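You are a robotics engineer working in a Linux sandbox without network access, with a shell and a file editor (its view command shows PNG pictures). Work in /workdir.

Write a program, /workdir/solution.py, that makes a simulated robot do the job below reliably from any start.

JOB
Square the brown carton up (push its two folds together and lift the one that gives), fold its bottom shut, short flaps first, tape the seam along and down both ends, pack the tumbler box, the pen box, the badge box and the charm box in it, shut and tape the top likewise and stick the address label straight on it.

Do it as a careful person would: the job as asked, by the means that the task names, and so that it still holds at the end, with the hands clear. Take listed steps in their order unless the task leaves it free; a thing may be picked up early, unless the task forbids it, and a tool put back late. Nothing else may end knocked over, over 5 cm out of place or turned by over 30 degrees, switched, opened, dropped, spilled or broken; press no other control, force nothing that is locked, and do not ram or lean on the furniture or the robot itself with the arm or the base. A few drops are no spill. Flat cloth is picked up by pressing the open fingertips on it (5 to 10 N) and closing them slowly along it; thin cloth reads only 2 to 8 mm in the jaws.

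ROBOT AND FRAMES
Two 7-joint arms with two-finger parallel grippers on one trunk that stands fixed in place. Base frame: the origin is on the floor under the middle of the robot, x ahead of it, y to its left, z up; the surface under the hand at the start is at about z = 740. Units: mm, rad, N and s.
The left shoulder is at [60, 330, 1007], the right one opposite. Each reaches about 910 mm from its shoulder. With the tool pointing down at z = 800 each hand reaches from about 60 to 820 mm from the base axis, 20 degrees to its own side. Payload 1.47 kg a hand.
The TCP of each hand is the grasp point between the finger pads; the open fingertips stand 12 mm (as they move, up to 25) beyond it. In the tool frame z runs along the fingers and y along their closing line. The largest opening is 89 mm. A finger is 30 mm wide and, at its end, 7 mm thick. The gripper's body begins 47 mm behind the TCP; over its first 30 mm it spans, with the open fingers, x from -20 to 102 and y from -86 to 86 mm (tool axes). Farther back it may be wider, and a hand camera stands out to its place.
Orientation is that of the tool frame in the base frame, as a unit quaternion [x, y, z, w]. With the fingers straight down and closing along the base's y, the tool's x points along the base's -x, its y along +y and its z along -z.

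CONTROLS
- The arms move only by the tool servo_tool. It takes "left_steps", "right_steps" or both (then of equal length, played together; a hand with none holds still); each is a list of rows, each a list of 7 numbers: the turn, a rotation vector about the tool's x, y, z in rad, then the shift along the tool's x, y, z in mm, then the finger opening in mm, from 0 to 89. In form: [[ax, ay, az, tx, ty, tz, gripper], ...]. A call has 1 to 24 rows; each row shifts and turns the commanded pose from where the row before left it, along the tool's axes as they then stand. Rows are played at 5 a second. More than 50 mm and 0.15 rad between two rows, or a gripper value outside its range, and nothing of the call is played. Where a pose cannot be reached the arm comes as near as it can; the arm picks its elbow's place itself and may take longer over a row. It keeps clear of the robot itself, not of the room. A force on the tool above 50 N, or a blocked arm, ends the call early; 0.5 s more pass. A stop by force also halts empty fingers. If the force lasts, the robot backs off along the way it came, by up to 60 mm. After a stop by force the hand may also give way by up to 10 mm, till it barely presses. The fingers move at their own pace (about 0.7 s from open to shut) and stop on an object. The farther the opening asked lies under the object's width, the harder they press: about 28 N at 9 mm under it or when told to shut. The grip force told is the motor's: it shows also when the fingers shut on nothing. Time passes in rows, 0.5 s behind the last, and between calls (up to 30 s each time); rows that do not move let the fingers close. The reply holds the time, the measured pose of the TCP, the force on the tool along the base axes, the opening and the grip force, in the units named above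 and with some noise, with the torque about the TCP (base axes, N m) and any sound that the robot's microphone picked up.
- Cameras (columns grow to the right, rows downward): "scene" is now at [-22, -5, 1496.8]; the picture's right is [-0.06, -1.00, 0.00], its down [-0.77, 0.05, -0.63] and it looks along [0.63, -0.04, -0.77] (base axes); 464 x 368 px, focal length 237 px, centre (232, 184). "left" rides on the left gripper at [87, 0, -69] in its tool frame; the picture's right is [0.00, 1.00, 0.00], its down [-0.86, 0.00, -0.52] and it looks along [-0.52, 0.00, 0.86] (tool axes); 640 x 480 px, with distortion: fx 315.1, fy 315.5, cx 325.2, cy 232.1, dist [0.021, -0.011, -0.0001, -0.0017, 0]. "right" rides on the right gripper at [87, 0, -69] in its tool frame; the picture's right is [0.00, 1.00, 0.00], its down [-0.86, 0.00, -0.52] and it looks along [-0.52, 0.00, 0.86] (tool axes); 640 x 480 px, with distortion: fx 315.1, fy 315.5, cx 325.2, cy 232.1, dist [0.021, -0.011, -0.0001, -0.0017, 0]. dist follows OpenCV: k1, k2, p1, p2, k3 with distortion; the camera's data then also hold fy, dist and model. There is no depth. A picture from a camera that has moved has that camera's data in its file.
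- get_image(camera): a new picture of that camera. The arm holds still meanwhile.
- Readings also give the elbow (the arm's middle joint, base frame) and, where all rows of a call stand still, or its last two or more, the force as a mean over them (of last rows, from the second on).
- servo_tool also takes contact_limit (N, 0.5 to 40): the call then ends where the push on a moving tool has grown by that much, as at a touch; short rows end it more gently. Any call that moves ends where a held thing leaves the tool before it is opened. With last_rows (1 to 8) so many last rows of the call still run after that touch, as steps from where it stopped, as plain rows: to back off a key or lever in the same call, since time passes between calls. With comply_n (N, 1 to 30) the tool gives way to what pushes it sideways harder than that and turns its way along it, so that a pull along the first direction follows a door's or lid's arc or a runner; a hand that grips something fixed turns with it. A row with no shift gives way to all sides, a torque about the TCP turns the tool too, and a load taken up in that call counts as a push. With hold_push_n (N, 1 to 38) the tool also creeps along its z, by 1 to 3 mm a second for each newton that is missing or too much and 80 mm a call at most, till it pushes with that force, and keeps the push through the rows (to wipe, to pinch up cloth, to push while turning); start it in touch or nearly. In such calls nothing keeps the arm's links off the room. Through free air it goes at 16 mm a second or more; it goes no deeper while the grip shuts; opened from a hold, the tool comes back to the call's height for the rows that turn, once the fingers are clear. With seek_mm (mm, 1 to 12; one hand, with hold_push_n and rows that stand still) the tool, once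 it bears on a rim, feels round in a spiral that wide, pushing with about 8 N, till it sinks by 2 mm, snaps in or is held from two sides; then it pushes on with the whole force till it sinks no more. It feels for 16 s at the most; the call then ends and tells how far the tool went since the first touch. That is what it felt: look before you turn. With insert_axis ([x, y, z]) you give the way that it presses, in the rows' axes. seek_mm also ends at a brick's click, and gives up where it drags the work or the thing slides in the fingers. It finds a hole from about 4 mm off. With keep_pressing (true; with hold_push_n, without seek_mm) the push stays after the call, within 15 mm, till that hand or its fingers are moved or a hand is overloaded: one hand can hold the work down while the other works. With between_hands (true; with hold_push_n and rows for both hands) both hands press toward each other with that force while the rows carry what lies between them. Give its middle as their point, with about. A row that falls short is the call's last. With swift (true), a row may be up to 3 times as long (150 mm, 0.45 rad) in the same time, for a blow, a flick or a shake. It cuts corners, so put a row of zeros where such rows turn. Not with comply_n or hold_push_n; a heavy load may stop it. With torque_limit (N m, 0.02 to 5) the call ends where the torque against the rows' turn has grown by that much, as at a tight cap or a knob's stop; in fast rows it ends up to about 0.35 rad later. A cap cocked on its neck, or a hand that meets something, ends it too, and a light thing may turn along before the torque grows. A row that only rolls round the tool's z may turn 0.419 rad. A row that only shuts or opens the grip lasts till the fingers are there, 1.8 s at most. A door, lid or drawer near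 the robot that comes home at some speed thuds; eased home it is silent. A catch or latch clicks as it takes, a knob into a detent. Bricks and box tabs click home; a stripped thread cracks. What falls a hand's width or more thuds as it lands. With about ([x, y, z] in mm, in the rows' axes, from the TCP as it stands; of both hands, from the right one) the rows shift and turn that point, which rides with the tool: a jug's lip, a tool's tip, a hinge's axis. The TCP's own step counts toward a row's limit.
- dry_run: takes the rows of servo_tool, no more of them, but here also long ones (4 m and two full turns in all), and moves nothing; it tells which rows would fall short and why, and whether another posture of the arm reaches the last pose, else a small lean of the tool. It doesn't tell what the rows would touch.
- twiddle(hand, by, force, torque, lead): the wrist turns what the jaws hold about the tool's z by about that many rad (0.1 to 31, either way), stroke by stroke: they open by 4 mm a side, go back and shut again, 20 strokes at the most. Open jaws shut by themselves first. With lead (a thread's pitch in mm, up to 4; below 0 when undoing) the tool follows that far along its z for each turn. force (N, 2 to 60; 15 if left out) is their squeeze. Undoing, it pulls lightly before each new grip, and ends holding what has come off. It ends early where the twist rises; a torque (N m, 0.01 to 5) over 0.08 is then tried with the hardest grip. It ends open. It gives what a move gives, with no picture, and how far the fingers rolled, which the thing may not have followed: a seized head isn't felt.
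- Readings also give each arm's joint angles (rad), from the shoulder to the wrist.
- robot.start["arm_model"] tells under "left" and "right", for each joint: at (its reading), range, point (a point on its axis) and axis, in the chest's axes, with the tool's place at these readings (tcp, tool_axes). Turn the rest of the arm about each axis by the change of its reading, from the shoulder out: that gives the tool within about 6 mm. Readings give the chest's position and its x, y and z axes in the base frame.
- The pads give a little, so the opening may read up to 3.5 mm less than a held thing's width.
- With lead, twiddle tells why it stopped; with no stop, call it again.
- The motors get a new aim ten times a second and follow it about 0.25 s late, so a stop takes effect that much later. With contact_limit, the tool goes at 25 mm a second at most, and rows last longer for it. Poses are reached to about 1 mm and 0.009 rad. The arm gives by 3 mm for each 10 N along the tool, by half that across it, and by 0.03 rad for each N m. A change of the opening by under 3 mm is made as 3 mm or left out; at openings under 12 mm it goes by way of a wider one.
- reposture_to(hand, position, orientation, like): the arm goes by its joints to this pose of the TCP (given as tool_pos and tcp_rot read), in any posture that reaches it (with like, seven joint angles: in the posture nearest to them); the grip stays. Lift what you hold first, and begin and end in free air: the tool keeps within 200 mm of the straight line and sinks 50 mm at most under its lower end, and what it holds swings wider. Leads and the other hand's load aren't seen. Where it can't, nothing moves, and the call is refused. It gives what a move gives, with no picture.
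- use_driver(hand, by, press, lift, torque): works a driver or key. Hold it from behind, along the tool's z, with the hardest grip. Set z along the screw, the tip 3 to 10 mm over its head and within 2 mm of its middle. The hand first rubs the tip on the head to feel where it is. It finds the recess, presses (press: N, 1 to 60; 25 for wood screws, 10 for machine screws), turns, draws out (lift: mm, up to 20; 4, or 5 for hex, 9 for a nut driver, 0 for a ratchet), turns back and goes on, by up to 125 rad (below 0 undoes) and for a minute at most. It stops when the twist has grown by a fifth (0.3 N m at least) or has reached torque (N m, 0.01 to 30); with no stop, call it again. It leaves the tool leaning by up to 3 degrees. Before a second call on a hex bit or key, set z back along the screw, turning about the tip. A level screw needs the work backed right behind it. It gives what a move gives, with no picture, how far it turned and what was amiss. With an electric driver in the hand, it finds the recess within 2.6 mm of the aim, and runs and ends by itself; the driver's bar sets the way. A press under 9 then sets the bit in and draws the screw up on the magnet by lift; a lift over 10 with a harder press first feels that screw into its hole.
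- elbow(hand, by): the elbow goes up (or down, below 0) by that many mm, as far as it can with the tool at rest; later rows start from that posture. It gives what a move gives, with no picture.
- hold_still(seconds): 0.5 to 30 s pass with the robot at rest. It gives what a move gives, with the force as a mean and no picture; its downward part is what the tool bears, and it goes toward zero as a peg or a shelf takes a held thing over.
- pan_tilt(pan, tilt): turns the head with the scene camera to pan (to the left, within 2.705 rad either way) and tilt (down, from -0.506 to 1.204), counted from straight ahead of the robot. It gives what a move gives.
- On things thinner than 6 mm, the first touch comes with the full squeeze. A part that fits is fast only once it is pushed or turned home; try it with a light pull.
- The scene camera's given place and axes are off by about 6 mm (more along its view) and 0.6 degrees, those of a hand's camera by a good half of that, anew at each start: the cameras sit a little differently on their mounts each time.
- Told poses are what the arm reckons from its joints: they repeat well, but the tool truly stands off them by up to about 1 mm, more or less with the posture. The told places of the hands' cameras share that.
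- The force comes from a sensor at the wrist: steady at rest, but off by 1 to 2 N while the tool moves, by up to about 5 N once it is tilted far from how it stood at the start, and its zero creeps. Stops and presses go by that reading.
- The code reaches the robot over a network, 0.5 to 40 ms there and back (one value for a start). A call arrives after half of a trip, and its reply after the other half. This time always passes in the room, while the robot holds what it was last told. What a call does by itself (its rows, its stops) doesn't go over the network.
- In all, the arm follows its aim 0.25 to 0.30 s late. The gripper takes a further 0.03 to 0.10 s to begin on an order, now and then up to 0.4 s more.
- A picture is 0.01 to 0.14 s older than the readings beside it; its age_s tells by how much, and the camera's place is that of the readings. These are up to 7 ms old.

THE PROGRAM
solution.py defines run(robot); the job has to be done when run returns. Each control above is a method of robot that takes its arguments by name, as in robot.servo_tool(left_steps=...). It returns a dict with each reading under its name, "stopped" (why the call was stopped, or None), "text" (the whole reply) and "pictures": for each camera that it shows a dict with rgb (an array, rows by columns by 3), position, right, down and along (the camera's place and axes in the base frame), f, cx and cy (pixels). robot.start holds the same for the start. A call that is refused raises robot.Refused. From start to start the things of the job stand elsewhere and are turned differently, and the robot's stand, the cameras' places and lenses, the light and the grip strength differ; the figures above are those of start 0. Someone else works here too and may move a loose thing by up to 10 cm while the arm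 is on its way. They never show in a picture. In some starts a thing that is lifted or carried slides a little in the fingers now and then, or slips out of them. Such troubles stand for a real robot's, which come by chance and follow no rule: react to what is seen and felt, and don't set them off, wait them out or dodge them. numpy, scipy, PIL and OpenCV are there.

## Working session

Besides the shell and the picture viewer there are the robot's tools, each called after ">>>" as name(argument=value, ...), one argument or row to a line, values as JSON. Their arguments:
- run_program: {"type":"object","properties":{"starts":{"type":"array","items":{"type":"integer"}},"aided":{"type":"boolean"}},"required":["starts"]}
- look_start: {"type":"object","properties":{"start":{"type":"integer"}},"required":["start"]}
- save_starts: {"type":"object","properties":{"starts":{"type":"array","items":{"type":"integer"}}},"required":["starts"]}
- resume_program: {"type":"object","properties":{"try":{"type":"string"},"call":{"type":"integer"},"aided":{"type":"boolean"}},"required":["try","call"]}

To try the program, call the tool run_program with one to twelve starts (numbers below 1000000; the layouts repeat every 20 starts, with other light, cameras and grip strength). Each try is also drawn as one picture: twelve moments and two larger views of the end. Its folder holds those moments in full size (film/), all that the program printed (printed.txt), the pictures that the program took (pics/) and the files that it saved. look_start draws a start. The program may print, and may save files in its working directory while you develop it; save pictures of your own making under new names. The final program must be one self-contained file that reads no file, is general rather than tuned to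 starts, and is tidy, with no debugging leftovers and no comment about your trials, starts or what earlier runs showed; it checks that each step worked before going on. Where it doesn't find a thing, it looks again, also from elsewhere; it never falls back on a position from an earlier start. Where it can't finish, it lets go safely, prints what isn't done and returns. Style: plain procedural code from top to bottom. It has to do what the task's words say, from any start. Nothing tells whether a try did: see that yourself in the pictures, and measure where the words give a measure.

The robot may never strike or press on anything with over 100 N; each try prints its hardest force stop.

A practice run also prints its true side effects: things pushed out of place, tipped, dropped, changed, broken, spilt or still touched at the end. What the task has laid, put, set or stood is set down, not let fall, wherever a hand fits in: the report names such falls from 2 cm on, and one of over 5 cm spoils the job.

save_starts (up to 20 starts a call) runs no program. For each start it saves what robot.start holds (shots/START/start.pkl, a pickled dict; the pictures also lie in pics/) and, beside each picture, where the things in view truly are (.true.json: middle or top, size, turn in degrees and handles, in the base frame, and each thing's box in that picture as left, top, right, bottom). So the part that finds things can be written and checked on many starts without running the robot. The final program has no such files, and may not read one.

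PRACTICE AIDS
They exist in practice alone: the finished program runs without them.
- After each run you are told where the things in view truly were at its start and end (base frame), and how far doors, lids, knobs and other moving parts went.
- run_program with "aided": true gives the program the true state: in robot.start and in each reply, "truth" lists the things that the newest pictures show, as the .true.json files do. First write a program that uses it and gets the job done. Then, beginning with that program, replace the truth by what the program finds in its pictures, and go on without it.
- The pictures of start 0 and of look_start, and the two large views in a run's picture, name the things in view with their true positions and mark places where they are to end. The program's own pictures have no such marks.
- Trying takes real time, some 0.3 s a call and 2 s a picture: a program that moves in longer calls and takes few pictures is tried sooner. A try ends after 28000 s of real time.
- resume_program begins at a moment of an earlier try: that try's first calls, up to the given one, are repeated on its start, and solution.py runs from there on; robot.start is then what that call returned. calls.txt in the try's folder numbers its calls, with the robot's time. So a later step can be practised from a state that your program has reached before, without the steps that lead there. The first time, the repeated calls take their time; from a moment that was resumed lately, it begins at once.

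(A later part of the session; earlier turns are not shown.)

>>> run_program(
  starts=[0,3,7],
  aided=true,
)

```text
start 0: the program ran to its end; ended at 914 s after 471 calls; force stops 0; side effects: oc gun is still touched; oc badge was dropped, not set down; badge box was let fall 11 cm into its place; picture: runs/032_start0/film.png
truly, at the start (base frame, mm): brown carton middle [440.0, -160.0, 742.0], turned -90.0 degrees; tumbler box middle [538.0, 242.0, 768.0], turned -148.0 degrees; brown carton inside top [395.0, -160.0, 828.0], turned -90.0 degrees; pen box middle [388.0, 87.0, 752.0], turned -77.0 degrees; badge box middle [618.0, -77.0, 755.0], turned 21.0 degrees; charm box middle [511.0, 8.0, 752.0], turned 122.0 degrees; address label middle [650.0, 75.0, 830.0], turned -90.0 degrees; brown carton back bottom flap middle [346.0, -330.0, 752.0], turned to 0.0 degrees (shut 90.0, open 0.0); brown carton back wall middle [440.0, -330.0, 752.0], turned to 178.0 degrees (shut 90.0, open 0.0); brown carton front bottom flap middle [346.0, -160.0, 742.0], turned to 0.0 degrees (shut 90.0, open 0.0); brown carton left bottom flap middle [350.0, -125.0, 749.0], turned to 0.0 degrees (shut 90.0, open 0.0); brown carton left wall middle [440.0, -125.0, 749.0], turned to 2.0 degrees (shut 90.0, open 0.0); brown carton back top flap middle [534.0, -330.0, 752.0], turned to 0.0 degrees (shut 90.0, open 0.0); brown carton front top flap middle [534.0, -160.0, 742.0], turned to 0.0 degrees (shut 90.0, open 0.0); brown carton left top flap middle [530.0, -125.0, 749.0], turned to 0.0 degrees (shut 90.0, open 0.0); label block middle [650.0, 75.0, 785.0], turned -90.0 degrees
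truly, at the end (base frame, mm): brown carton middle [584.0, -182.0, 792.0], turned -60.0 degrees; badge box middle [477.0, -145.0, 762.0], turned -64.0 degrees; charm box middle [482.0, -154.0, 789.0], turned -60.0 degrees; address label middle [650.0, 75.0, 830.0], turned -90.0 degrees; blue tape gun middle [603.0, -392.0, 892.0], turned -159.0 degrees; brown carton right top flap middle [549.0, -294.0, 839.0], turned to 90.0 degrees (shut 90.0, open 0.0); brown carton right wall middle [571.0, -331.0, 792.0], turned to 89.8 degrees (shut 90.0, open 0.0); brown carton back top flap middle [471.0, -249.0, 843.0], turned to 90.2 degrees (shut 90.0, open 0.0); brown carton front top flap middle [546.0, -204.0, 843.0], turned to 90.2 degrees (shut 90.0, open 0.0); brown carton back wall middle [434.0, -271.0, 792.0], turned to 90.2 degrees (shut 90.0, open 0.0); brown carton left top flap middle [469.0, -158.0, 839.0], turned to 90.0 degrees (shut 90.0, open 0.0); leaflet middle [829.0, -245.0, 873.0], turned -90.0 degrees; brown carton left wall middle [447.0, -121.0, 792.0], turned to 89.8 degrees (shut 90.0, open 0.0)
truly, parts that move: brown carton back bottom flap turns from 90 (shut) to 0 (open) degrees: 0 at the start, 0 to 90.3 on the way, 90 at the end; brown carton back wall turns from 90 (shut) to 0 (open) degrees: 178 at the start, 49.2 to 178 on the way, 90.2 at the end; brown carton front bottom flap turns from 90 (shut) to 0 (open) degrees: 0 at the start, 0 to 90.3 on the way, 90 at the end; brown carton left bottom flap turns from 90 (shut) to 0 (open) degrees: 0 at the start, 0 to 106.5 on the way, 89.7 at the end; brown carton left wall turns from 90 (shut) to 0 (open) degrees: 2 at the start, 2 to 130.8 on the way, 89.8 at the end; brown carton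 back top flap turns from 90 (shut) to 0 (open) degrees: 0 at the start, -0.1 to 90.3 on the way, 90.2 at the end; brown carton front top flap turns from 90 (shut) to 0 (open) degrees: 0 at the start, -3.4 to 90.3 on the way, 90.2 at the end; brown carton left top flap turns from 90 (shut) to 0 (open) degrees: 0 at the start, 0 to 105.4 on the way, 90 at the end
Stopped: the right arm finds no posture for its next move. Not done: taping the top, sticking the label on.
The hands could not be parked: the right arm finds no posture for its next move.

start 3: the program ran to its end; ended at 439 s after 201 calls; force stops 1, the hardest at 50 N; side effects: none; picture: runs/032_start3/film.png
truly, at the start (base frame, mm): brown carton middle [521.0, -339.0, 742.0], turned -9.0 degrees; tumbler box middle [607.0, 193.0, 768.0], turned 175.0 degrees; brown carton inside top [514.0, -383.0, 828.0], turned -9.0 degrees; pen box middle [525.0, -36.0, 752.0], turned -20.0 degrees; badge box middle [538.0, 88.0, 755.0], turned 104.0 degrees; charm box middle [678.0, -153.0, 752.0], turned -145.0 degrees; address label middle [705.0, 17.0, 830.0], turned -108.0 degrees; brown carton left bottom flap middle [472.0, -423.0, 749.0], turned to 0.0 degrees (shut 90.0, open 0.0); brown carton left wall middle [486.0, -334.0, 749.0], turned to 2.0 degrees (shut 90.0, open 0.0); brown carton front bottom flap middle [506.0, -432.0, 742.0], turned to 0.0 degrees (shut 90.0, open 0.0); brown carton left top flap middle [500.0, -245.0, 749.0], turned to 0.0 degrees (shut 90.0, open 0.0); label block middle [705.0, 17.0, 785.0], turned -108.0 degrees; brown carton front top flap middle [536.0, -247.0, 742.0], turned to 0.0 degrees (shut 90.0, open 0.0); brown carton back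 bottom flap middle [674.0, -459.0, 752.0], turned to 0.0 degrees (shut 90.0, open 0.0); brown carton back wall middle [689.0, -366.0, 752.0], turned to 178.0 degrees (shut 90.0, open 0.0); brown carton back top flap middle [703.0, -273.0, 752.0], turned to 0.0 degrees (shut 90.0, open 0.0)
truly, at the end (base frame, mm): brown carton middle [415.0, -280.0, 876.0], turned -57.0 degrees; tumbler box middle [607.0, 193.0, 768.0], turned 175.0 degrees; pen box middle [513.0, 1.0, 752.0], turned 180.0 degrees; badge box middle [538.0, 88.0, 755.0], turned 104.0 degrees; charm box middle [678.0, -153.0, 752.0], turned -145.0 degrees; address label middle [705.0, 17.0, 830.0], turned -108.0 degrees; brown carton front bottom flap middle [444.0, -261.0, 953.0], turned to 52.5 degrees (shut 90.0, open 0.0); brown carton right bottom flap middle [531.0, -299.0, 925.0], turned to 87.5 degrees (shut 90.0, open 0.0); brown carton front top flap middle [416.0, -279.0, 783.0], turned to 1.3 degrees (shut 90.0, open 0.0); brown carton back bottom flap middle [532.0, -204.0, 953.0], turned to 52.5 degrees (shut 90.0, open 0.0); brown carton left bottom flap middle [446.0, -166.0, 925.0], turned to 87.5 degrees (shut 90.0, open 0.0)
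truly, parts that move: brown carton left bottom flap turns from 90 (shut) to 0 (open) degrees: 0 at the start, 0 to 103.1 on the way, 87.5 at the end; brown carton left wall turns from 90 (shut) to 0 (open) degrees: 2 at the start, 2 to 131.2 on the way, 89.9 at the end; brown carton front bottom flap turns from 90 (shut) to 0 (open) degrees: 0 at the start, 0 to 90.3 on the way, 52.5 at the end; brown carton left top flap turns from 90 (shut) to 0 (open) degrees: 0 at the start, 0 to 0.4 on the way, 0.3 at the end; brown carton front top flap turns from 90 (shut) to 0 (open) degrees: 0 at the start, -0.1 to 2.1 on the way, 1.3 at the end; brown carton back bottom flap turns from 90 (shut) to 0 (open) degrees: 0 at the start, 0 to 90.3 on the way, 52.5 at the end; brown carton back wall turns from 90 (shut) to 0 (open) degrees: 178 at the start, 48.8 to 178 on the way, 90.1 at the end; brown carton back top flap turns from 90 (shut) to 0 (open) degrees: 0 at the start, -0.4 to 2.3 on the way, 0.3 at the end
Stopped: no tape came off the gun. Not done: taping the bottom, turning the carton over, packing the boxes, folding the top, taping the top, sticking the label on.

start 7: the program ran to its end; ended at 857 s after 435 calls; force stops 1, the hardest at 51 N; side effects: oc carton front top is still touched; oc gun is still touched; oc badge was dropped, not set down; badge box was let fall 11 cm into its place; picture: runs/032_start7/film.png
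truly, at the start (base frame, mm): brown carton middle [540.0, -160.0, 742.0], turned -90.0 degrees; tumbler box middle [571.0, 279.0, 768.0], turned -54.0 degrees; brown carton inside top [495.0, -160.0, 828.0], turned -90.0 degrees; pen box middle [565.0, 22.0, 752.0], turned -1.0 degrees; badge box middle [488.0, 102.0, 755.0], turned -109.0 degrees; charm box middle [739.0, -48.0, 752.0], turned -139.0 degrees; address label middle [750.0, 75.0, 830.0], turned -90.0 degrees; brown carton front bottom flap middle [446.0, -160.0, 742.0], turned to 0.0 degrees (shut 90.0, open 0.0); brown carton left bottom flap middle [450.0, -125.0, 749.0], turned to 0.0 degrees (shut 90.0, open 0.0); brown carton left wall middle [540.0, -125.0, 749.0], turned to 2.0 degrees (shut 90.0, open 0.0); brown carton back bottom flap middle [446.0, -330.0, 752.0], turned to 0.0 degrees (shut 90.0, open 0.0); brown carton back wall middle [540.0, -330.0, 752.0], turned to 178.0 degrees (shut 90.0, open 0.0); brown carton front top flap middle [634.0, -160.0, 742.0], turned to 0.0 degrees (shut 90.0, open 0.0); brown carton left top flap middle [630.0, -125.0, 749.0], turned to 0.0 degrees (shut 90.0, open 0.0); brown carton back top flap middle [634.0, -330.0, 752.0], turned to 0.0 degrees (shut 90.0, open 0.0); label block middle [750.0, 75.0, 785.0], turned -90.0 degrees
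truly, at the end (base frame, mm): brown carton middle [583.0, -189.0, 792.0], turned -59.0 degrees; tumbler box middle [453.0, -245.0, 775.0], turned -60.0 degrees; pen box middle [539.0, -255.0, 759.0], turned -59.0 degrees; badge box middle [478.0, -153.0, 762.0], turned -152.0 degrees; charm box middle [483.0, -165.0, 789.0], turned -59.0 degrees; address label middle [750.0, 75.0, 830.0], turned -90.0 degrees; blue tape gun middle [404.0, -39.0, 1025.0], turned -59.0 degrees; brown carton left top flap middle [468.0, -165.0, 839.0], turned to 90.0 degrees (shut 90.0, open 0.0); brown carton front top flap middle [545.0, -211.0, 843.0], turned to 90.2 degrees (shut 90.0, open 0.0); brown carton left wall middle [446.0, -128.0, 792.0], turned to 90.0 degrees (shut 90.0, open 0.0); brown carton left bottom flap middle [468.0, -165.0, 745.0], turned to 89.7 degrees (shut 90.0, open 0.0); brown carton back top flap middle [470.0, -255.0, 843.0], turned to 90.2 degrees (shut 90.0, open 0.0); brown carton front bottom flap middle [545.0, -211.0, 742.0], turned to 90.0 degrees (shut 90.0, open 0.0); brown carton back bottom flap middle [470.0, -255.0, 742.0], turned to 90.0 degrees (shut 90.0, open 0.0); brown carton back wall middle [433.0, -277.0, 792.0], turned to 90.0 degrees (shut 90.0, open 0.0); brown carton right wall middle [569.0, -338.0, 792.0], turned to 90.0 degrees (shut 90.0, open 0.0)
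truly, parts that move: brown carton front bottom flap turns from 90 (shut) to 0 (open) degrees: 0 at the start, 0 to 90.3 on the way, 90 at the end; brown carton left bottom flap turns from 90 (shut) to 0 (open) degrees: 0 at the start, 0 to 103.9 on the way, 89.7 at the end; brown carton left wall turns from 90 (shut) to 0 (open) degrees: 2 at the start, 2 to 131 on the way, 90 at the end; brown carton back bottom flap turns from 90 (shut) to 0 (open) degrees: 0 at the start, 0 to 90.3 on the way, 90 at the end; brown carton back wall turns from 90 (shut) to 0 (open) degrees: 178 at the start, 49 to 178 on the way, 90 at the end; brown carton front top flap turns from 90 (shut) to 0 (open) degrees: 0 at the start, -1.5 to 90.3 on the way, 90.2 at the end; brown carton left top flap turns from 90 (shut) to 0 (open) degrees: 0 at the start, 0 to 103.8 on the way, 90 at the end; brown carton back top flap turns from 90 (shut) to 0 (open) degrees: 0 at the start, 0 to 90.3 on the way, 90.2 at the end
Stopped: a move was stopped: stopped in row 4 (right hand): the force on the tool passed its limit at 51 N (the readings are from after the stop); the commanded pose is now the measured one. Not done: taping the top, sticking the label on.
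The hands could not be parked: the right arm finds no posture for its next move.
```

```bash
cd /workdir; ls; ls runs | tail -8; wc -l src/*.py; cat src/mk.sh
```

```text
__pycache__
dev
pics
runs
shots
solution.py
src
start0
tmp
031_start12
031_start18
031_start2
031_start3
031_start6
032_start0
032_start3
032_start7
   63 src/d0_debug.py
  415 src/p1_motion.py
  143 src/p2_vision.py
  146 src/p3_find.py
  234 src/p4_boxes.py
  312 src/p5_carton.py
  146 src/p6_tape.py
   60 src/p7_label.py
   38 src/p8_run.py
   32 src/t1.py
   24 src/undefined.py
 1613 total
#!/bin/bash
cd /workdir/src; cat "$@" > ../solution.py; python3 -m py_compile ../solution.py; python3 undefined.py ../solution.py; date
```

```bash
cd /workdir/src; cat p1_motion.py
```

```text
"""Makes up the order carton, packs it, tapes it and labels it.

Units are mm, N, s and degrees (joints in rad). A pose is (place of the TCP, tool axes, finger opening).
A step that cannot be finished raises RuntimeError with the reason.
"""
import itertools

import cv2
import numpy as np
from scipy.spatial.transform import Rotation

X, Y, Z = np.eye(3)
HANDS = ('left', 'right')
SIDE = {'left': 1, 'right': -1}
TABLE = 740
EASY_POSTURE = np.array([0.6, -0.3, -0.4, 2.0, -0.2, 1.3, 0.0])
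PARTS = {'gun': [((-88, -16), (135, 24, 48)), ((35, 10), (100, 100, 60)), ((110, -35), (100, 50, 60))],
         'label block': [((0, 0), (58, 96, 90)), ((0, 0), (117, 78, 92)), ((0, 0), (76, 116, 12))]}

state = {}      # the robot, its last readings and what each hand was last told
things = {}     # name -> upright block on the table: place 'at', heading 'turn' and 'size'


# ---------------------------------------------------------------- geometry

def sin(angle):
    return np.sin(np.radians(angle))


def cos(angle):
    return np.cos(np.radians(angle))


def unit(vector):
    return np.asarray(vector, float) / np.linalg.norm(vector)


def heading(angle):
    return np.array([cos(angle), sin(angle), 0.0])


def bearing(vector):
    return np.degrees(np.arctan2(vector[1], vector[0]))


def wrap(angle, period=360):
    return (angle + period / 2) % period - period / 2


def spin(axis, angle):
    return Rotation.from_rotvec(unit(axis) * np.radians(angle)).as_matrix()


def frame(along, camera_side):
    """Tool axes with the fingers along one direction and the camera toward another."""
    z = unit(along)
    x = unit(camera_side - z * (camera_side @ z))
    return np.column_stack([x, np.cross(z, x), z])


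def point(place, height):
    return np.array([place[0], place[1], height], float)


def block(place, turn, size):
    return {'at': point(place, TABLE), 'turn': turn, 'size': np.array(size, float)}


def finger_length(opening):
    """How far the fingertips stand beyond the TCP."""
    return np.interp(opening, [0, 30, 45, 60, 75, 89], [25, 24.3, 23, 21, 17.5, 12])


def tips_at(place, axes, opening):
    return place - finger_length(opening) * axes[:, 2], axes, opening


def tips_on(place, normal, axes, opening):
    """The pose in which the fingertips, their middle over a place, just touch a face with that normal."""
    stand_off = 15 * abs(normal @ axes[:, 0]) + (7 + opening / 2) * abs(normal @ axes[:, 1])
    return tips_at(place + stand_off * normal, axes, opening)


def shifted(pose, by):
    return (pose[0] + by, *pose[1:])


def opened(pose, opening):
    return pose[0], pose[1], opening


def between(start, goal, count):
    turn = Rotation.from_matrix(start[1].T @ goal[1]).as_rotvec()
    return [(start[0] + (goal[0] - start[0]) * k / count,
             start[1] @ Rotation.from_rotvec(turn * k / count).as_matrix(), goal[2]) for k in range(1, count + 1)]


def apart(one, other):
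    """Distance and angle between two poses."""
    return np.linalg.norm(one[0] - other[0]), np.degrees(Rotation.from_matrix(one[1].T @ other[1]).magnitude())


def rows_needed(start, goal, step, twist):
    distance, angle = apart(start, goal)
    return int(max(distance / step, angle / twist)) + 1


def filled_in(path):
    poses = [path[0]]
    for start, goal in zip(path, path[1:]):
        poses += between(start, goal, rows_needed(start, goal, 40, 8))
    return poses


# ---------------------------------------------------------------- room to move

def hand_points(opening, load=()):
    """Points on the skin of the hand and of what it carries, in tool axes."""
    tip, half = finger_length(opening), opening / 2
    parts = [((-15, 15), (half, half + 8), (tip - 22, tip)), ((-15, 15), (half, half + 16), (tip - 42, tip - 22)),
             ((-15, 15), (0, half + 42), (-47, -33)), ((-30, 30), (0, 52), (-150, -47)),
             ((30, 105), (0, 16), (-95, -62)), ((-58, -30), (0, 25), (-115, -80)), ((-40, 40), (0, 40), (-285, -150))]
    points = []
    for part in parts:
        ticks = [np.linspace(low, high, int((high - low) / 28) + 2) for low, high in part]
        points.append(np.stack(np.meshgrid(*ticks), -1).reshape(-1, 3))
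    points = np.vstack(points)
    return np.vstack([points, points * [1, -1, 1], np.reshape(load, (-1, 3))])


def gaps(points, blocks):
    """The distance of each point from the nearest block, below 0 inside."""
    nearest = np.full(points.shape[:-1], 999.0)
    for thing in blocks:
        along, offset = heading(thing['turn']), points - thing['at']
        outside = np.stack([abs(offset @ along) - thing['size'][0] / 2,
                            abs(offset @ np.cross(Z, along)) - thing['size'][1] / 2, offset[..., 2] - thing['size'][2]])
        nearest = np.minimum(nearest, np.linalg.norm(np.maximum(outside, 0), axis=0) + np.minimum(outside.max(0), 0))
    return nearest


def parts_of(name, thing):
    return [block(thing['at'] + spin(Z, thing['turn']) @ point(middle, 0), thing['turn'], size)
            for middle, size in PARTS.get(name, [((0, 0), thing['size'])])]


def others(*names):
    return state['fixtures'] + [part for name, thing in things.items() if name not in names for part in parts_of(name, thing)]


def swept(poses, load=()):
    return np.vstack([place + hand_points(opening, load) @ axes.T for place, axes, opening in poses])


def points_of(thing):
    """Points all through a block."""
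    ticks = [np.linspace(-side / 2, side / 2, int(side / 25) + 2) for side in thing['size']]
    local = np.stack(np.meshgrid(*ticks), -1).reshape(-1, 3) + thing['size'][2] / 2 * Z
    return thing['at'] + local @ spin(Z, thing['turn']).T


def clearance(poses, blocks, load=()):
    return gaps(swept(poses, load), blocks).min()


# ---------------------------------------------------------------- the arms' joints

def arm_chain(hand, postures):
    """Tool place, tool axes, joint places and joint axes for each row of joint angles."""
    model = state['model'][hand]
    axes, origin = np.tile(np.eye(3), (len(postures), 1, 1)), np.tile(state['chest'], (len(postures), 1))
    places, directions = [], []
    for axis, place, angle in zip(model['axis'], model['point'], (postures - model['at']).T[:, :, None, None]):
        places.append(axes @ place + origin)
        directions.append(axes @ axis)
        skew = np.cross(np.eye(3), unit(axis))
        axes = axes @ (np.eye(3) + np.sin(angle) * skew + (1 - np.cos(angle)) * (skew @ skew))
        origin = places[-1] - axes @ place
    return axes @ model['tcp'] + origin, axes @ model['tool_axes'].T, np.stack(places, 1), np.stack(directions, 1)


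def solve_arm(hand, pose, postures, rounds):
    """Draws each posture to the pose by the least change; gives the postures, their misses and joint places."""
    limits = state['model'][hand]['range']
    for _ in range(rounds):
        place, axes, joints, directions = arm_chain(hand, postures)
        error = np.c_[(pose[0] - place) / 300, np.cross(axes, pose[1], axisa=1, axisb=0).sum(1) / 2]
        jacobian = np.concatenate([np.cross(directions, place[:, None] - joints) / 300, directions], 2)
        normal = jacobian.transpose(0, 2, 1) @ jacobian + 1e-3 * np.eye(6)
        change = (jacobian @ np.linalg.solve(normal, error[..., None]))[..., 0]
        change *= np.minimum(1, 0.4 / (1e-9 + abs(change).max(1)))[:, None]
        postures = np.clip(postures + change, *limits.T)
    place, axes, joints, _ = arm_chain(hand, postures)
    return postures, np.linalg.norm(pose[0] - place, axis=1) + 100 * np.linalg.norm(axes - pose[1], axis=(1, 2)), joints


def ease(hand, postures, path):
    """How well the arm follows a path from each posture: about its least margin to a joint limit, in rad."""
    low, high = state['model'][hand]['range'].T
    score = np.full(len(postures), 0.5)
    for pose in filled_in(path):
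        after, miss, joints = solve_arm(hand, pose, postures, 3)
        forearm = np.linspace(joints[:, 3], joints[:, 5], 5)
        score = np.min([score, np.minimum(after - low, high - after).min(1) - np.maximum(0, miss - 2) / 10,
                        0.9 - abs(after - postures).max(1), (joints[:, 3, 2] - 880) / 300,
                        (gaps(forearm, others()).min(0) - 50) / 100], axis=0)
        postures = after
    return score


def postures_for(hand, path, count=120):
    """Postures at the start of a path, each with its ease."""
    seeds = np.random.default_rng(0).uniform(-1, 1, (count, 7)) * [1.2, 0.8, 1.2, 0.6, 2.8, 1.5, 2.8]
    postures, miss, _ = solve_arm(hand, path[0], EASY_POSTURE + seeds, 30)
    postures = postures[miss < 2]
    return postures, ease(hand, postures, path) if len(postures) else np.zeros(0)


def reachable(hand, path):
    if any(stretch(hand, pose) > 730 for pose in path):
        return False
    return max(postures_for(hand, path, 40)[1], default=0) > 0.15


def shoulder(hand):
    return state['chest'] + state['model'][hand]['point'][0]


def stretch(hand, pose):
    """The distance of the wrist from the shoulder."""
    return np.linalg.norm(pose[0] - 247 * pose[1][:, 2] - shoulder(hand))


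# ---------------------------------------------------------------- readings and moves

def note(reply):
    state['readings'].update(reply)
    return reply


def reading(hand, name):
    return np.array(state['readings'][hand + '_' + name], float)


def measured(hand):
    return reading(hand, 'tool_pos'), Rotation.from_quat(reading(hand, 'tcp_rot')).as_matrix(), state['aim'][hand][2]


def aim(hand):
    return state['aim'][hand]


def force(hand):
    return reading(hand, 'contact_force')


def wait(seconds):
    note(state['robot'].hold_still(seconds=seconds))


def begin(robot):
    state.update(robot=robot, readings=dict(robot.start), chest=np.array(robot.start['chest position'], float),
                 aim={hand: (None, None, 89) for hand in HANDS}, load={hand: () for hand in HANDS}, sounds=[], fixtures=[],
                 camera_error={hand: np.zeros(3) for hand in HANDS},
                 white={camera: white_of(shot) for camera, shot in robot.start['pictures'].items()})
    things.clear()
    state['model'] = {hand: {key: np.array(value, float) for key, value in robot.start['arm_model'][hand].items()}
                      for hand in HANDS}
    state['aim'] = {hand: measured(hand) for hand in HANDS}


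def move(paths, step=40, twist=7.5, **limits):
    """Takes one hand or both through their lists of poses. Gives why it was stopped, or None."""
    poses = {hand: [aim(hand)] for hand in paths}
    for goals in zip(*paths.values()):
        count = max(rows_needed(poses[hand][-1], goal, step, twist) for hand, goal in zip(paths, goals))
        for hand, goal in zip(paths, goals):
            poses[hand] += between(poses[hand][-1], goal, count)
    for first in range(0, min(map(len, poses.values())) - 1, 24):
        rows = {}
        for hand in paths:
            part = poses[hand][first:first + 25]
            rows[hand + '_steps'] = [np.r_[Rotation.from_matrix(a[1].T @ b[1]).as_rotvec(), a[1].T @ (b[0] - a[0]),
                                           b[2]].tolist() for a, b in zip(part, part[1:])]
            state['aim'][hand] = part[-1]
        reply = note(state['robot'].servo_tool(**rows, **limits))
        state['sounds'].append(reply['text'].partition('heard')[2])
        if reply['stopped']:
            state['aim'] = {hand: measured(hand) for hand in HANDS}
            return reply['stopped']
        for hand in paths:
            distance, angle = apart(aim(hand), measured(hand))
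            if max(distance, 2 * angle) > 10 + 3 * np.linalg.norm(force(hand)):
                state['aim'][hand] = measured(hand)
                return 'the %s arm fell short' % hand
    return None


def go(hand, *path, **options):
    return move({hand: path}, **options)


def insist(stopped):
    if stopped:
        raise RuntimeError('a move was stopped: ' + stopped)


def both(pose_of, *stages, **options):
    """Moves both hands through the same stages; pose_of(hand, *stage) is a hand's pose at a stage."""
    return move({hand: [pose_of(hand, *stage) for stage in stages] for hand in HANDS}, **options)


def bear_down(hand, pose, newtons):
    """Presses down at a pose with that force; gives how far above the pose the hand stays."""
    depth = 0
    for _ in range(7):
        go(hand, shifted(pose, -depth * Z), step=8)
        missing = newtons - force(hand)[2]
        if abs(missing) < 2:
            break
        depth += np.clip(0.6 * missing, -7, 7)
    return measured(hand)[0][2] - pose[0][2]


def back_off(hand, *path):
    """A move away from a touch; the first call may end where the touch ends."""
    if go(hand, path[0], step=15):
        go(hand, path[0], step=15)
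    return go(hand, *path)


def set_jaws(hand, opening):
    if go(hand, opened(aim(hand), opening)):
        go(hand, opened(aim(hand), opening))


def raised(hand, pose, height):
    """The pose lifted to a height, and drawn toward the shoulder as far as the arm's length demands."""
    pose = shifted(pose, max(0, height - pose[0][2]) * Z)
    for _ in range(40):
        if stretch(hand, pose) > 670:
            pose = shifted(pose, 10 * unit(point(shoulder(hand) - pose[0] + 247 * pose[1][:, 2], 0)))
    return pose


def way_over(hand, start, goal):
    """The lowest way from one pose to another that keeps the hand and its load off everything."""
    load = state['load'][hand]
    room = min(25, clearance([start, goal], others(), load) - 2)
    way = [start, goal]
    for height in range(880, 1240, 50):
        if clearance(filled_in(way), others(), load) >= room:
            break
        way = [start, raised(hand, start, height), opened(raised(hand, goal, height), goal[2]), goal]
    return way


def swing_room(hand, posture):
    """The hand's least clearance while the joints turn evenly to a posture."""
    places, axes, _, _ = arm_chain(hand, np.linspace(reading(hand, 'joint angles'), posture, 16))
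    return clearance([(place, axis, 89) for place, axis in zip(places, axes)], others(), state['load'][hand])


def change_posture(hand, path):
    """High above the table, swings the arm into a posture from which it can follow the path."""
    height = TABLE + max(170, things['carton']['size'][2] if 'carton' in things else 0) + 100
    height = max(height, TABLE + 100 + np.linalg.norm(np.reshape(state['load'][hand], (-1, 3)), axis=1).max(initial=0))
    if aim(hand)[0][2] < height - 30:
        go(hand, raised(hand, aim(hand), height))
    here = reading(hand, 'joint angles')
    home = (np.array([380, 400 * SIDE[hand], height]), *path[0][1:])
    entries = [raised(hand, path[0], height), raised(hand, home, height)]
    for entry in entries[::-1] if len(state['load'][hand]) else entries:
        way = way_over(hand, entry, path[0])
        postures, scores = postures_for(hand, way + path[1:])
        costs = 0.03 * abs(postures - here).sum(1) + 0.05 * abs(postures - EASY_POSTURE)[:, :4].sum(1) - scores
        for index in [i for i in np.argsort(costs) if scores[i] > 0.05][:25]:
            if swing_room(hand, postures[index]) < 35:
                continue
            try:
                reply = note(state['robot'].reposture_to(hand=hand, position=entry[0].tolist(), like=postures[index].tolist(),
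                                                         orientation=Rotation.from_matrix(entry[1]).as_quat().tolist()))
            except state['robot'].Refused:
                continue
            state['aim'][hand] = measured(hand)
            return reply['stopped'] or go(hand, *way)
    raise RuntimeError('the %s arm finds no posture for its next move' % hand)


def travel(hand, *path):
    """Brings the hand through free air to the first pose of a path, in a posture that can follow the rest.

    Gives why it was stopped, or None.
    """
    path, stopped = list(path), 'short'
    way = way_over(hand, aim(hand), path[0])
    here = reading(hand, 'joint angles')[None]
    if ease(hand, here, way + path[1:])[0] > 0.12:
        stopped = go(hand, *way[1:])
        if not stopped and ease(hand, reading(hand, 'joint angles')[None], path)[0] < 0.08:
            stopped = 'short'
    if stopped and 'short' in stopped:
        stopped = change_posture(hand, path)
    return stopped


def bring_both(pose_of, *stages):
    for hand in HANDS:
        insist(travel(hand, *[pose_of(hand, *stage) for stage in stages]))


def park(hand):
    """Takes the hand to its own side, out of the other's way and out of the head camera's view."""
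    place = np.array([330, 520 * SIDE[hand] - 60, 1020.0])
    travel(hand, (place, frame(-Z + 0.4 * X, heading(-60 * SIDE[hand])), aim(hand)[2]))
```

```bash
cd /workdir/src; cat p2_vision.py p3_find.py
```

```text
# ---------------------------------------------------------------- pictures

# Hue, hue tolerance and least and most saturation, after white balance.
COLOURS = {'carton': (32, 9, 0.27, 0.57), 'tape': (30, 9, 0.6, 0.9), 'gun': (217, 14, 0.3, 1),
           'tumbler box': (179, 14, 0.3, 1), 'pen box': (334, 20, 0.16, 0.7), 'badge box': (50, 8, 0.42, 1),
           'charm box': (267, 18, 0.2, 1)}
CAMERA_AT = np.array([87, 0, -69])


def white_of(shot):
    """The colour of the table and the arms, the brightest large things in a picture."""
    pixels = shot['rgb'].reshape(-1, 3).astype(float)
    weakest = pixels.min(1)
    low, high = np.percentile(weakest, [75, 95])
    return np.median(pixels[(weakest >= low) & (weakest <= high)], 0)


def picture(camera):
    shot = state['robot'].get_image(camera=camera)['pictures'][camera]
    lens = np.array([[shot['f'], 0, shot['cx']], [0, shot.get('fy', shot['f']), shot['cy']], [0, 0, 1]])
    rgb = cv2.undistort(shot['rgb'], lens, np.array(shot.get('dist', np.zeros(5)), float))
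    rgb = cv2.GaussianBlur((rgb / state['white'][camera]).astype(np.float32), (0, 0), 0.7)
    hue, saturation, value = cv2.split(cv2.cvtColor(rgb, cv2.COLOR_RGB2HSV))
    error = measured(camera)[1] @ state['camera_error'][camera] if camera in HANDS else 0
    return {'place': np.array(shot['position'], float) - error, 'hue': hue, 'saturation': saturation, 'value': value,
            'matrix': lens @ np.array([shot['right'], shot['down'], shot['along']], float)}


def project(view, points):
    image = (np.asarray(points, float) - view['place']) @ view['matrix'].T
    return image[..., :2] / np.maximum(image[..., 2:], 20)


def back_project(view, pixel, height):
    ray = np.linalg.solve(view['matrix'], [*pixel, 1])
    return view['place'] + ray * (height - view['place'][2]) / ray[2]


def sample(view, image, points):
    """The values of an image where these points show in it; 0 outside."""
    pixels = project(view, points).astype(np.float32).reshape(-1, np.shape(points)[-2], 2)
    return cv2.remap(image.astype(np.float32), pixels, None, cv2.INTER_LINEAR).reshape(np.shape(points)[:-1])


def coloured(view, name):
    hue, tolerance, least, most = COLOURS[name]
    return ((abs(wrap(view['hue'] - hue)) < tolerance) & (view['saturation'] > least) & (view['saturation'] < most)
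            & (view['value'] > 0.14))


def plain(view):
    return (view['saturation'] < 0.13) & (view['value'] > 0.42)


def evidence_of(view, name):
    """1 where a pixel has the thing's colour, -1 where it shows the background, 0 where it tells nothing."""
    lettering = np.ones((view['value'].shape[1] // 100 | 1,) * 2, np.uint8)
    if name == 'label block':
        dark = (view['value'] < 0.42) & (view['saturation'] < 0.35)
        member = cv2.morphologyEx(dark.astype(np.uint8), cv2.MORPH_OPEN, lettering) > 0
        for hand in HANDS:
            skin = swept([measured(hand)])
            skin = skin[(skin - view['place']) @ view['matrix'][2] > 40]
            member &= silhouette(view, [(skin, 1)], 0, 0) == 0 if len(skin) else True
        background = view['value'] > 0.42
    elif name == 'label':
        member, background = plain(view), coloured(view, 'carton') | coloured(view, 'tape')
    else:
        member = cv2.morphologyEx(coloured(view, name).astype(np.uint8), cv2.MORPH_CLOSE, lettering) > 0
        background = plain(view) | coloured(view, 'carton')
    return member.astype(np.float32) - (background & ~member)


def cuboid(size, middle=(0, 0), foot=0):
    return np.array([[middle[0] + i * size[0] / 2, middle[1] + j * size[1] / 2, foot + k * size[2]]
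                     for i in (-1, 1) for j in (-1, 1) for k in (0, 1)])


def silhouette(view, shape, at, turn):
    """A shape is a list of convex parts, each (corners, shade); shade 0 hides what was drawn before."""
    canvas = np.zeros(view['value'].shape, np.uint8)
    axes = np.array([heading(turn), heading(turn + 90), Z])
    for corners, shade in shape:
        pixels = np.clip(project(view, at + corners @ axes), -3000, 3000)
        cv2.fillConvexPoly(canvas, cv2.convexHull((16 * pixels).round().astype(np.int32)), shade, shift=4)
    return canvas


def fit(view, evidence, shape, at, turn, first=16, last=0.5):
    """Slides and turns a shape till it covers the most evidence; gives that sum, the place and the heading."""
    lever = np.linalg.norm(np.vstack([corners for corners, _ in shape])[:, :2], axis=1).max()
    moves = [(i, j, k) for i in (0, -1, 1) for j in (0, -1, 1) for k in (0, -1, 1)]
    step = first
    while True:
        tries = [(at + step * (i * heading(turn) + j * heading(turn + 90)), turn + np.degrees(k * step / lever))
                 for i, j, k in moves]
        masks = [silhouette(view, shape, *placing) for placing in tries]
        sums = [cv2.mean(evidence, mask)[0] * cv2.countNonZero(mask) for mask in masks]
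        best = int(np.argmax(sums))
        at, turn = tries[best]
        if best == 0 and step <= last:
            return sums[0], at, turn
        step /= 1 if best else 2


def match(view, name, shapes, at, turns):
    """The best fit among shapes and headings near a place. Its 'seen' is the share of it that shows as it should."""
    evidence = evidence_of(view, name)
    soft = cv2.GaussianBlur(evidence, (0, 0), evidence.shape[1] / 450)
    rough = [(*fit(view, soft, shape, at, turn, last=4), index) for index, shape in enumerate(shapes) for turn in turns]
    _, at, turn, index = max(rough, key=lambda result: result[0])
    total, at, turn = fit(view, soft, shapes[index], at, turn, first=4)
    inside = evidence[silhouette(view, shapes[index], at, turn) > 0]
    pixels = project(view, at + shapes[index][0][0] @ [heading(turn), heading(turn + 90), Z])
    whole = ((pixels > -8) & (pixels < np.array(evidence.shape[::-1]) + 8)).all()
    return {'at': at, 'turn': turn, 'shape': index, 'sum': total, 'whole': whole, 'seen': inside.mean() if inside.size else 0}


def blobs(view, name, height):
    """Where patches of a thing's colour lie on the work table, the largest first."""
    _, _, stats, middles = cv2.connectedComponentsWithStats((evidence_of(view, name) > 0).astype(np.uint8))
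    order = [i for i in 1 + np.argsort(-stats[1:, cv2.CC_STAT_AREA]) if stats[i, cv2.CC_STAT_AREA] >= 8]
    places = [point(back_project(view, middles[i], TABLE + height), TABLE) for i in order]
    return [place for place in places if on_table(place)]


def on_table(place, margin=0):
    near, left = state['table']
    return near + margin < place[0] < near + 680 - margin and left - 1250 + margin < place[1] < left - margin


def find_table(view):
    """The x of the work table's near edge and the y of its left edge."""
    xs, ys = np.arange(120, 800, 4.0), np.arange(-300, 700, 4.0)
    grid = np.stack([*np.meshgrid(xs, ys, indexing='ij'), np.full((len(xs), len(ys)), TABLE)], -1)
    top = cv2.morphologyEx((sample(view, plain(view), grid) > 0.5).astype(np.uint8), cv2.MORPH_OPEN, np.ones((3, 3)))
    _, labels, stats, _ = cv2.connectedComponentsWithStats(top)
    top = labels == 1 + np.argmax(stats[1:, cv2.CC_STAT_AREA])
    near = np.percentile([xs[column.argmax()] for column in top[:, (ys > -150) & (ys < 280)].T if column.any()], 30)
    left = np.median([ys[::-1][row.argmax()] for row in top[(xs > near + 20) & (xs < near + 300), ::-1] if row.any()])
    return near, left


# ---------------------------------------------------------------- finding things

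BOXES = {'tumbler box': (160, 56, 56), 'pen box': (155, 32, 24), 'badge box': (56, 56, 30), 'charm box': (70, 48, 24)}
FLAT = (410, 272, 13)
LENGTH, WIDTH = 247, 177
LABEL = (114, 76)


def solid(size):
    return size, [(cuboid(size), 1)]


def forms_of(name):
    """The ways in which a thing can show, each a size and a shape."""
    if name == 'carton':
        return state['carton forms']
    if name == 'gun':
        hub = np.array([np.array([33.5, 12, 57]) + 36 * heading(angle) for angle in range(0, 360, 15)])
        return [((310, 126, 60), [(cuboid((123, 19, 31), (-87, -13), 16), 1), (hub, 1)])]
    if name == 'label block':
        return [((117, 104, 92), [(cuboid((58, 96, 89)), 1), (cuboid((76, 116, 12)), 1), (cuboid((117, 78, 0), foot=90), 0)])]
    a, b, c = BOXES[name]
    return [solid(size) for size in dict.fromkeys([(a, b, c), (a, c, b), (b, c, a)])]


def spot(view, name):
    """The best match of a thing in a picture as a block, or None."""
    sizes, shapes = zip(*forms_of(name))
    turns = range(0, 360 if name == 'gun' else 180, 45)
    places = blobs(view, name, sizes[0][2] / 2)[:3 if name in ('gun', 'label block') else 1]
    matches = [match(view, name, shapes, place, turns) for place in places]
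    matches = [found for found in matches if found['seen'] > 0.15 and on_table(found['at'])]
    if not matches:
        return None
    best = max(matches, key=lambda found: found['sum'] * found['seen'])
    return dict(block(best['at'], best['turn'], sizes[best['shape']]), form=best['shape'],
                clear=best['whole'] and best['seen'] > 0.7)


def viewpoint(target, distance, side, tilt):
    """The pose from which the hand's camera sees a target, a little above its picture's middle."""
    axes = frame(heading(side) * sin(tilt + 24) - Z * cos(tilt + 24), heading(side))
    return target - distance * (heading(side) * sin(tilt) - Z * cos(tilt)) - axes @ CAMERA_AT, axes, 89


def look(hand, target, distance, tilt=0, aside=0):
    """A picture from as straight above as the arm and the things around allow."""
    side = bearing(target - shoulder(hand)) + aside
    poses = [viewpoint(target, distance + more, side, steeper) for more in (0, 80) for steeper in range(tilt, 60, 5)]
    for pose in poses:
        if 300 < stretch(hand, pose) < 680 and clearance([pose], others()) > 30:
            make_way(hand, pose)
            travel(hand, pose)
            break
    return picture(hand)


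def make_way(hand, *poses):
    """Parks the other hand if it is near these poses and not at work."""
    other = HANDS[hand == 'left']
    forearm = np.linspace(aim(other)[0], reading(other, 'elbow'), 6)
    near = min(np.linalg.norm(forearm - pose[0], axis=1).min() for pose in poses) < 400
    if near and np.linalg.norm(force(other)) < 5:
        park(other)


def nearer_hand(place):
    return 'left' if place[1] > -60 else 'right'


def search_places():
    near, left = state['table']
    return [np.array([near + x, left - y, TABLE]) for y in (230, 600, 970) for x in (400, 150)]


def find(name):
    """Looks where a thing was last, then where the head camera shows it, then all over the table."""
    height = forms_of(name)[0][0][2]
    distance, tilt = {'carton': (400 if height < 50 else 310, 0), 'label block': (280, 25)}.get(name, (330, 0))
    for target in [things[name]['at']] * (name in things) + [None] + search_places():
        if target is None:
            found = spot(picture('scene'), name)
            if not found:
                continue
            target = found['at']
        for aside in (0, 0, 50, -50):
            view = look(nearer_hand(target), point(target, TABLE + height), distance, tilt, aside)
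            found = spot(view, name)
            if not found:
                break
            things[name] = found
            if found['clear'] and np.linalg.norm(found['at'] - target) < 60:
                return view
            target = found['at']
    raise RuntimeError('the %s was not found' % name)


def find_flat_carton():
    """Its heading points to the fold that lies 170 mm from the slot in the upper layer."""
    state['carton forms'] = [solid(FLAT)]
    view = find('carton')
    carton = things['carton']
    along, across = heading(carton['turn']), heading(carton['turn'] + 90)
    lines = np.array([[carton['at'] + 12 * Z + a * along + b * across for b in np.r_[-128:-58:4, 58:128:4]]
                      for a in np.r_[-47:-22, 23:48]])
    light = sample(view, view['value'], lines).mean(1).reshape(2, -1)
    darkness = 1 - light.min(1) / np.median(light, axis=1)
    carton['turn'] = 90 + wrap(carton['turn'] + 180 * (darkness[0] > darkness[1]) - 90)


def true_up_camera():
    """Two looks at the carton from opposite sides tell how far the right camera sits off its given place."""
    carton, places = things['carton'], []
    for aside in (90, -90):
        found = spot(look('right', carton['at'] + carton['size'][2] * Z, 300, 0, aside), 'carton')
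        places += [found['at']] if found and found['clear'] else []
    if len(places) == 2 and np.linalg.norm(places[1] - places[0]) < 25:
        state['camera_error']['right'] += measured('right')[1].T @ (places[1] - places[0]) / 2
        carton['at'] = np.mean(places, axis=0)


def survey():
    """Finds the table and all that stands on it."""
    for hand in HANDS:
        park(hand)
    view = picture('scene')
    near, left = state['table'] = find_table(view)
    state['fixtures'] = [block((near + 660 + step / 2, left - 620), 0, (400 - step, 460, 45 + 1.4 * step))
                         for step in range(0, 170, 32)]       # the poster that leans at the back
    state['carton forms'] = [solid(FLAT)]
    for name in ('carton', 'gun', 'label block', *BOXES):
        found = spot(view, name)
        if found:
            things[name] = found
    find('gun')
    find_flat_carton()
    find('label block')
    view = look('left', np.array([near + 290, left - 280, TABLE]), 430)
    for name in BOXES:
        found = spot(view, name)
        if found and found['clear']:
            things[name] = found
        else:
            find(name)
```

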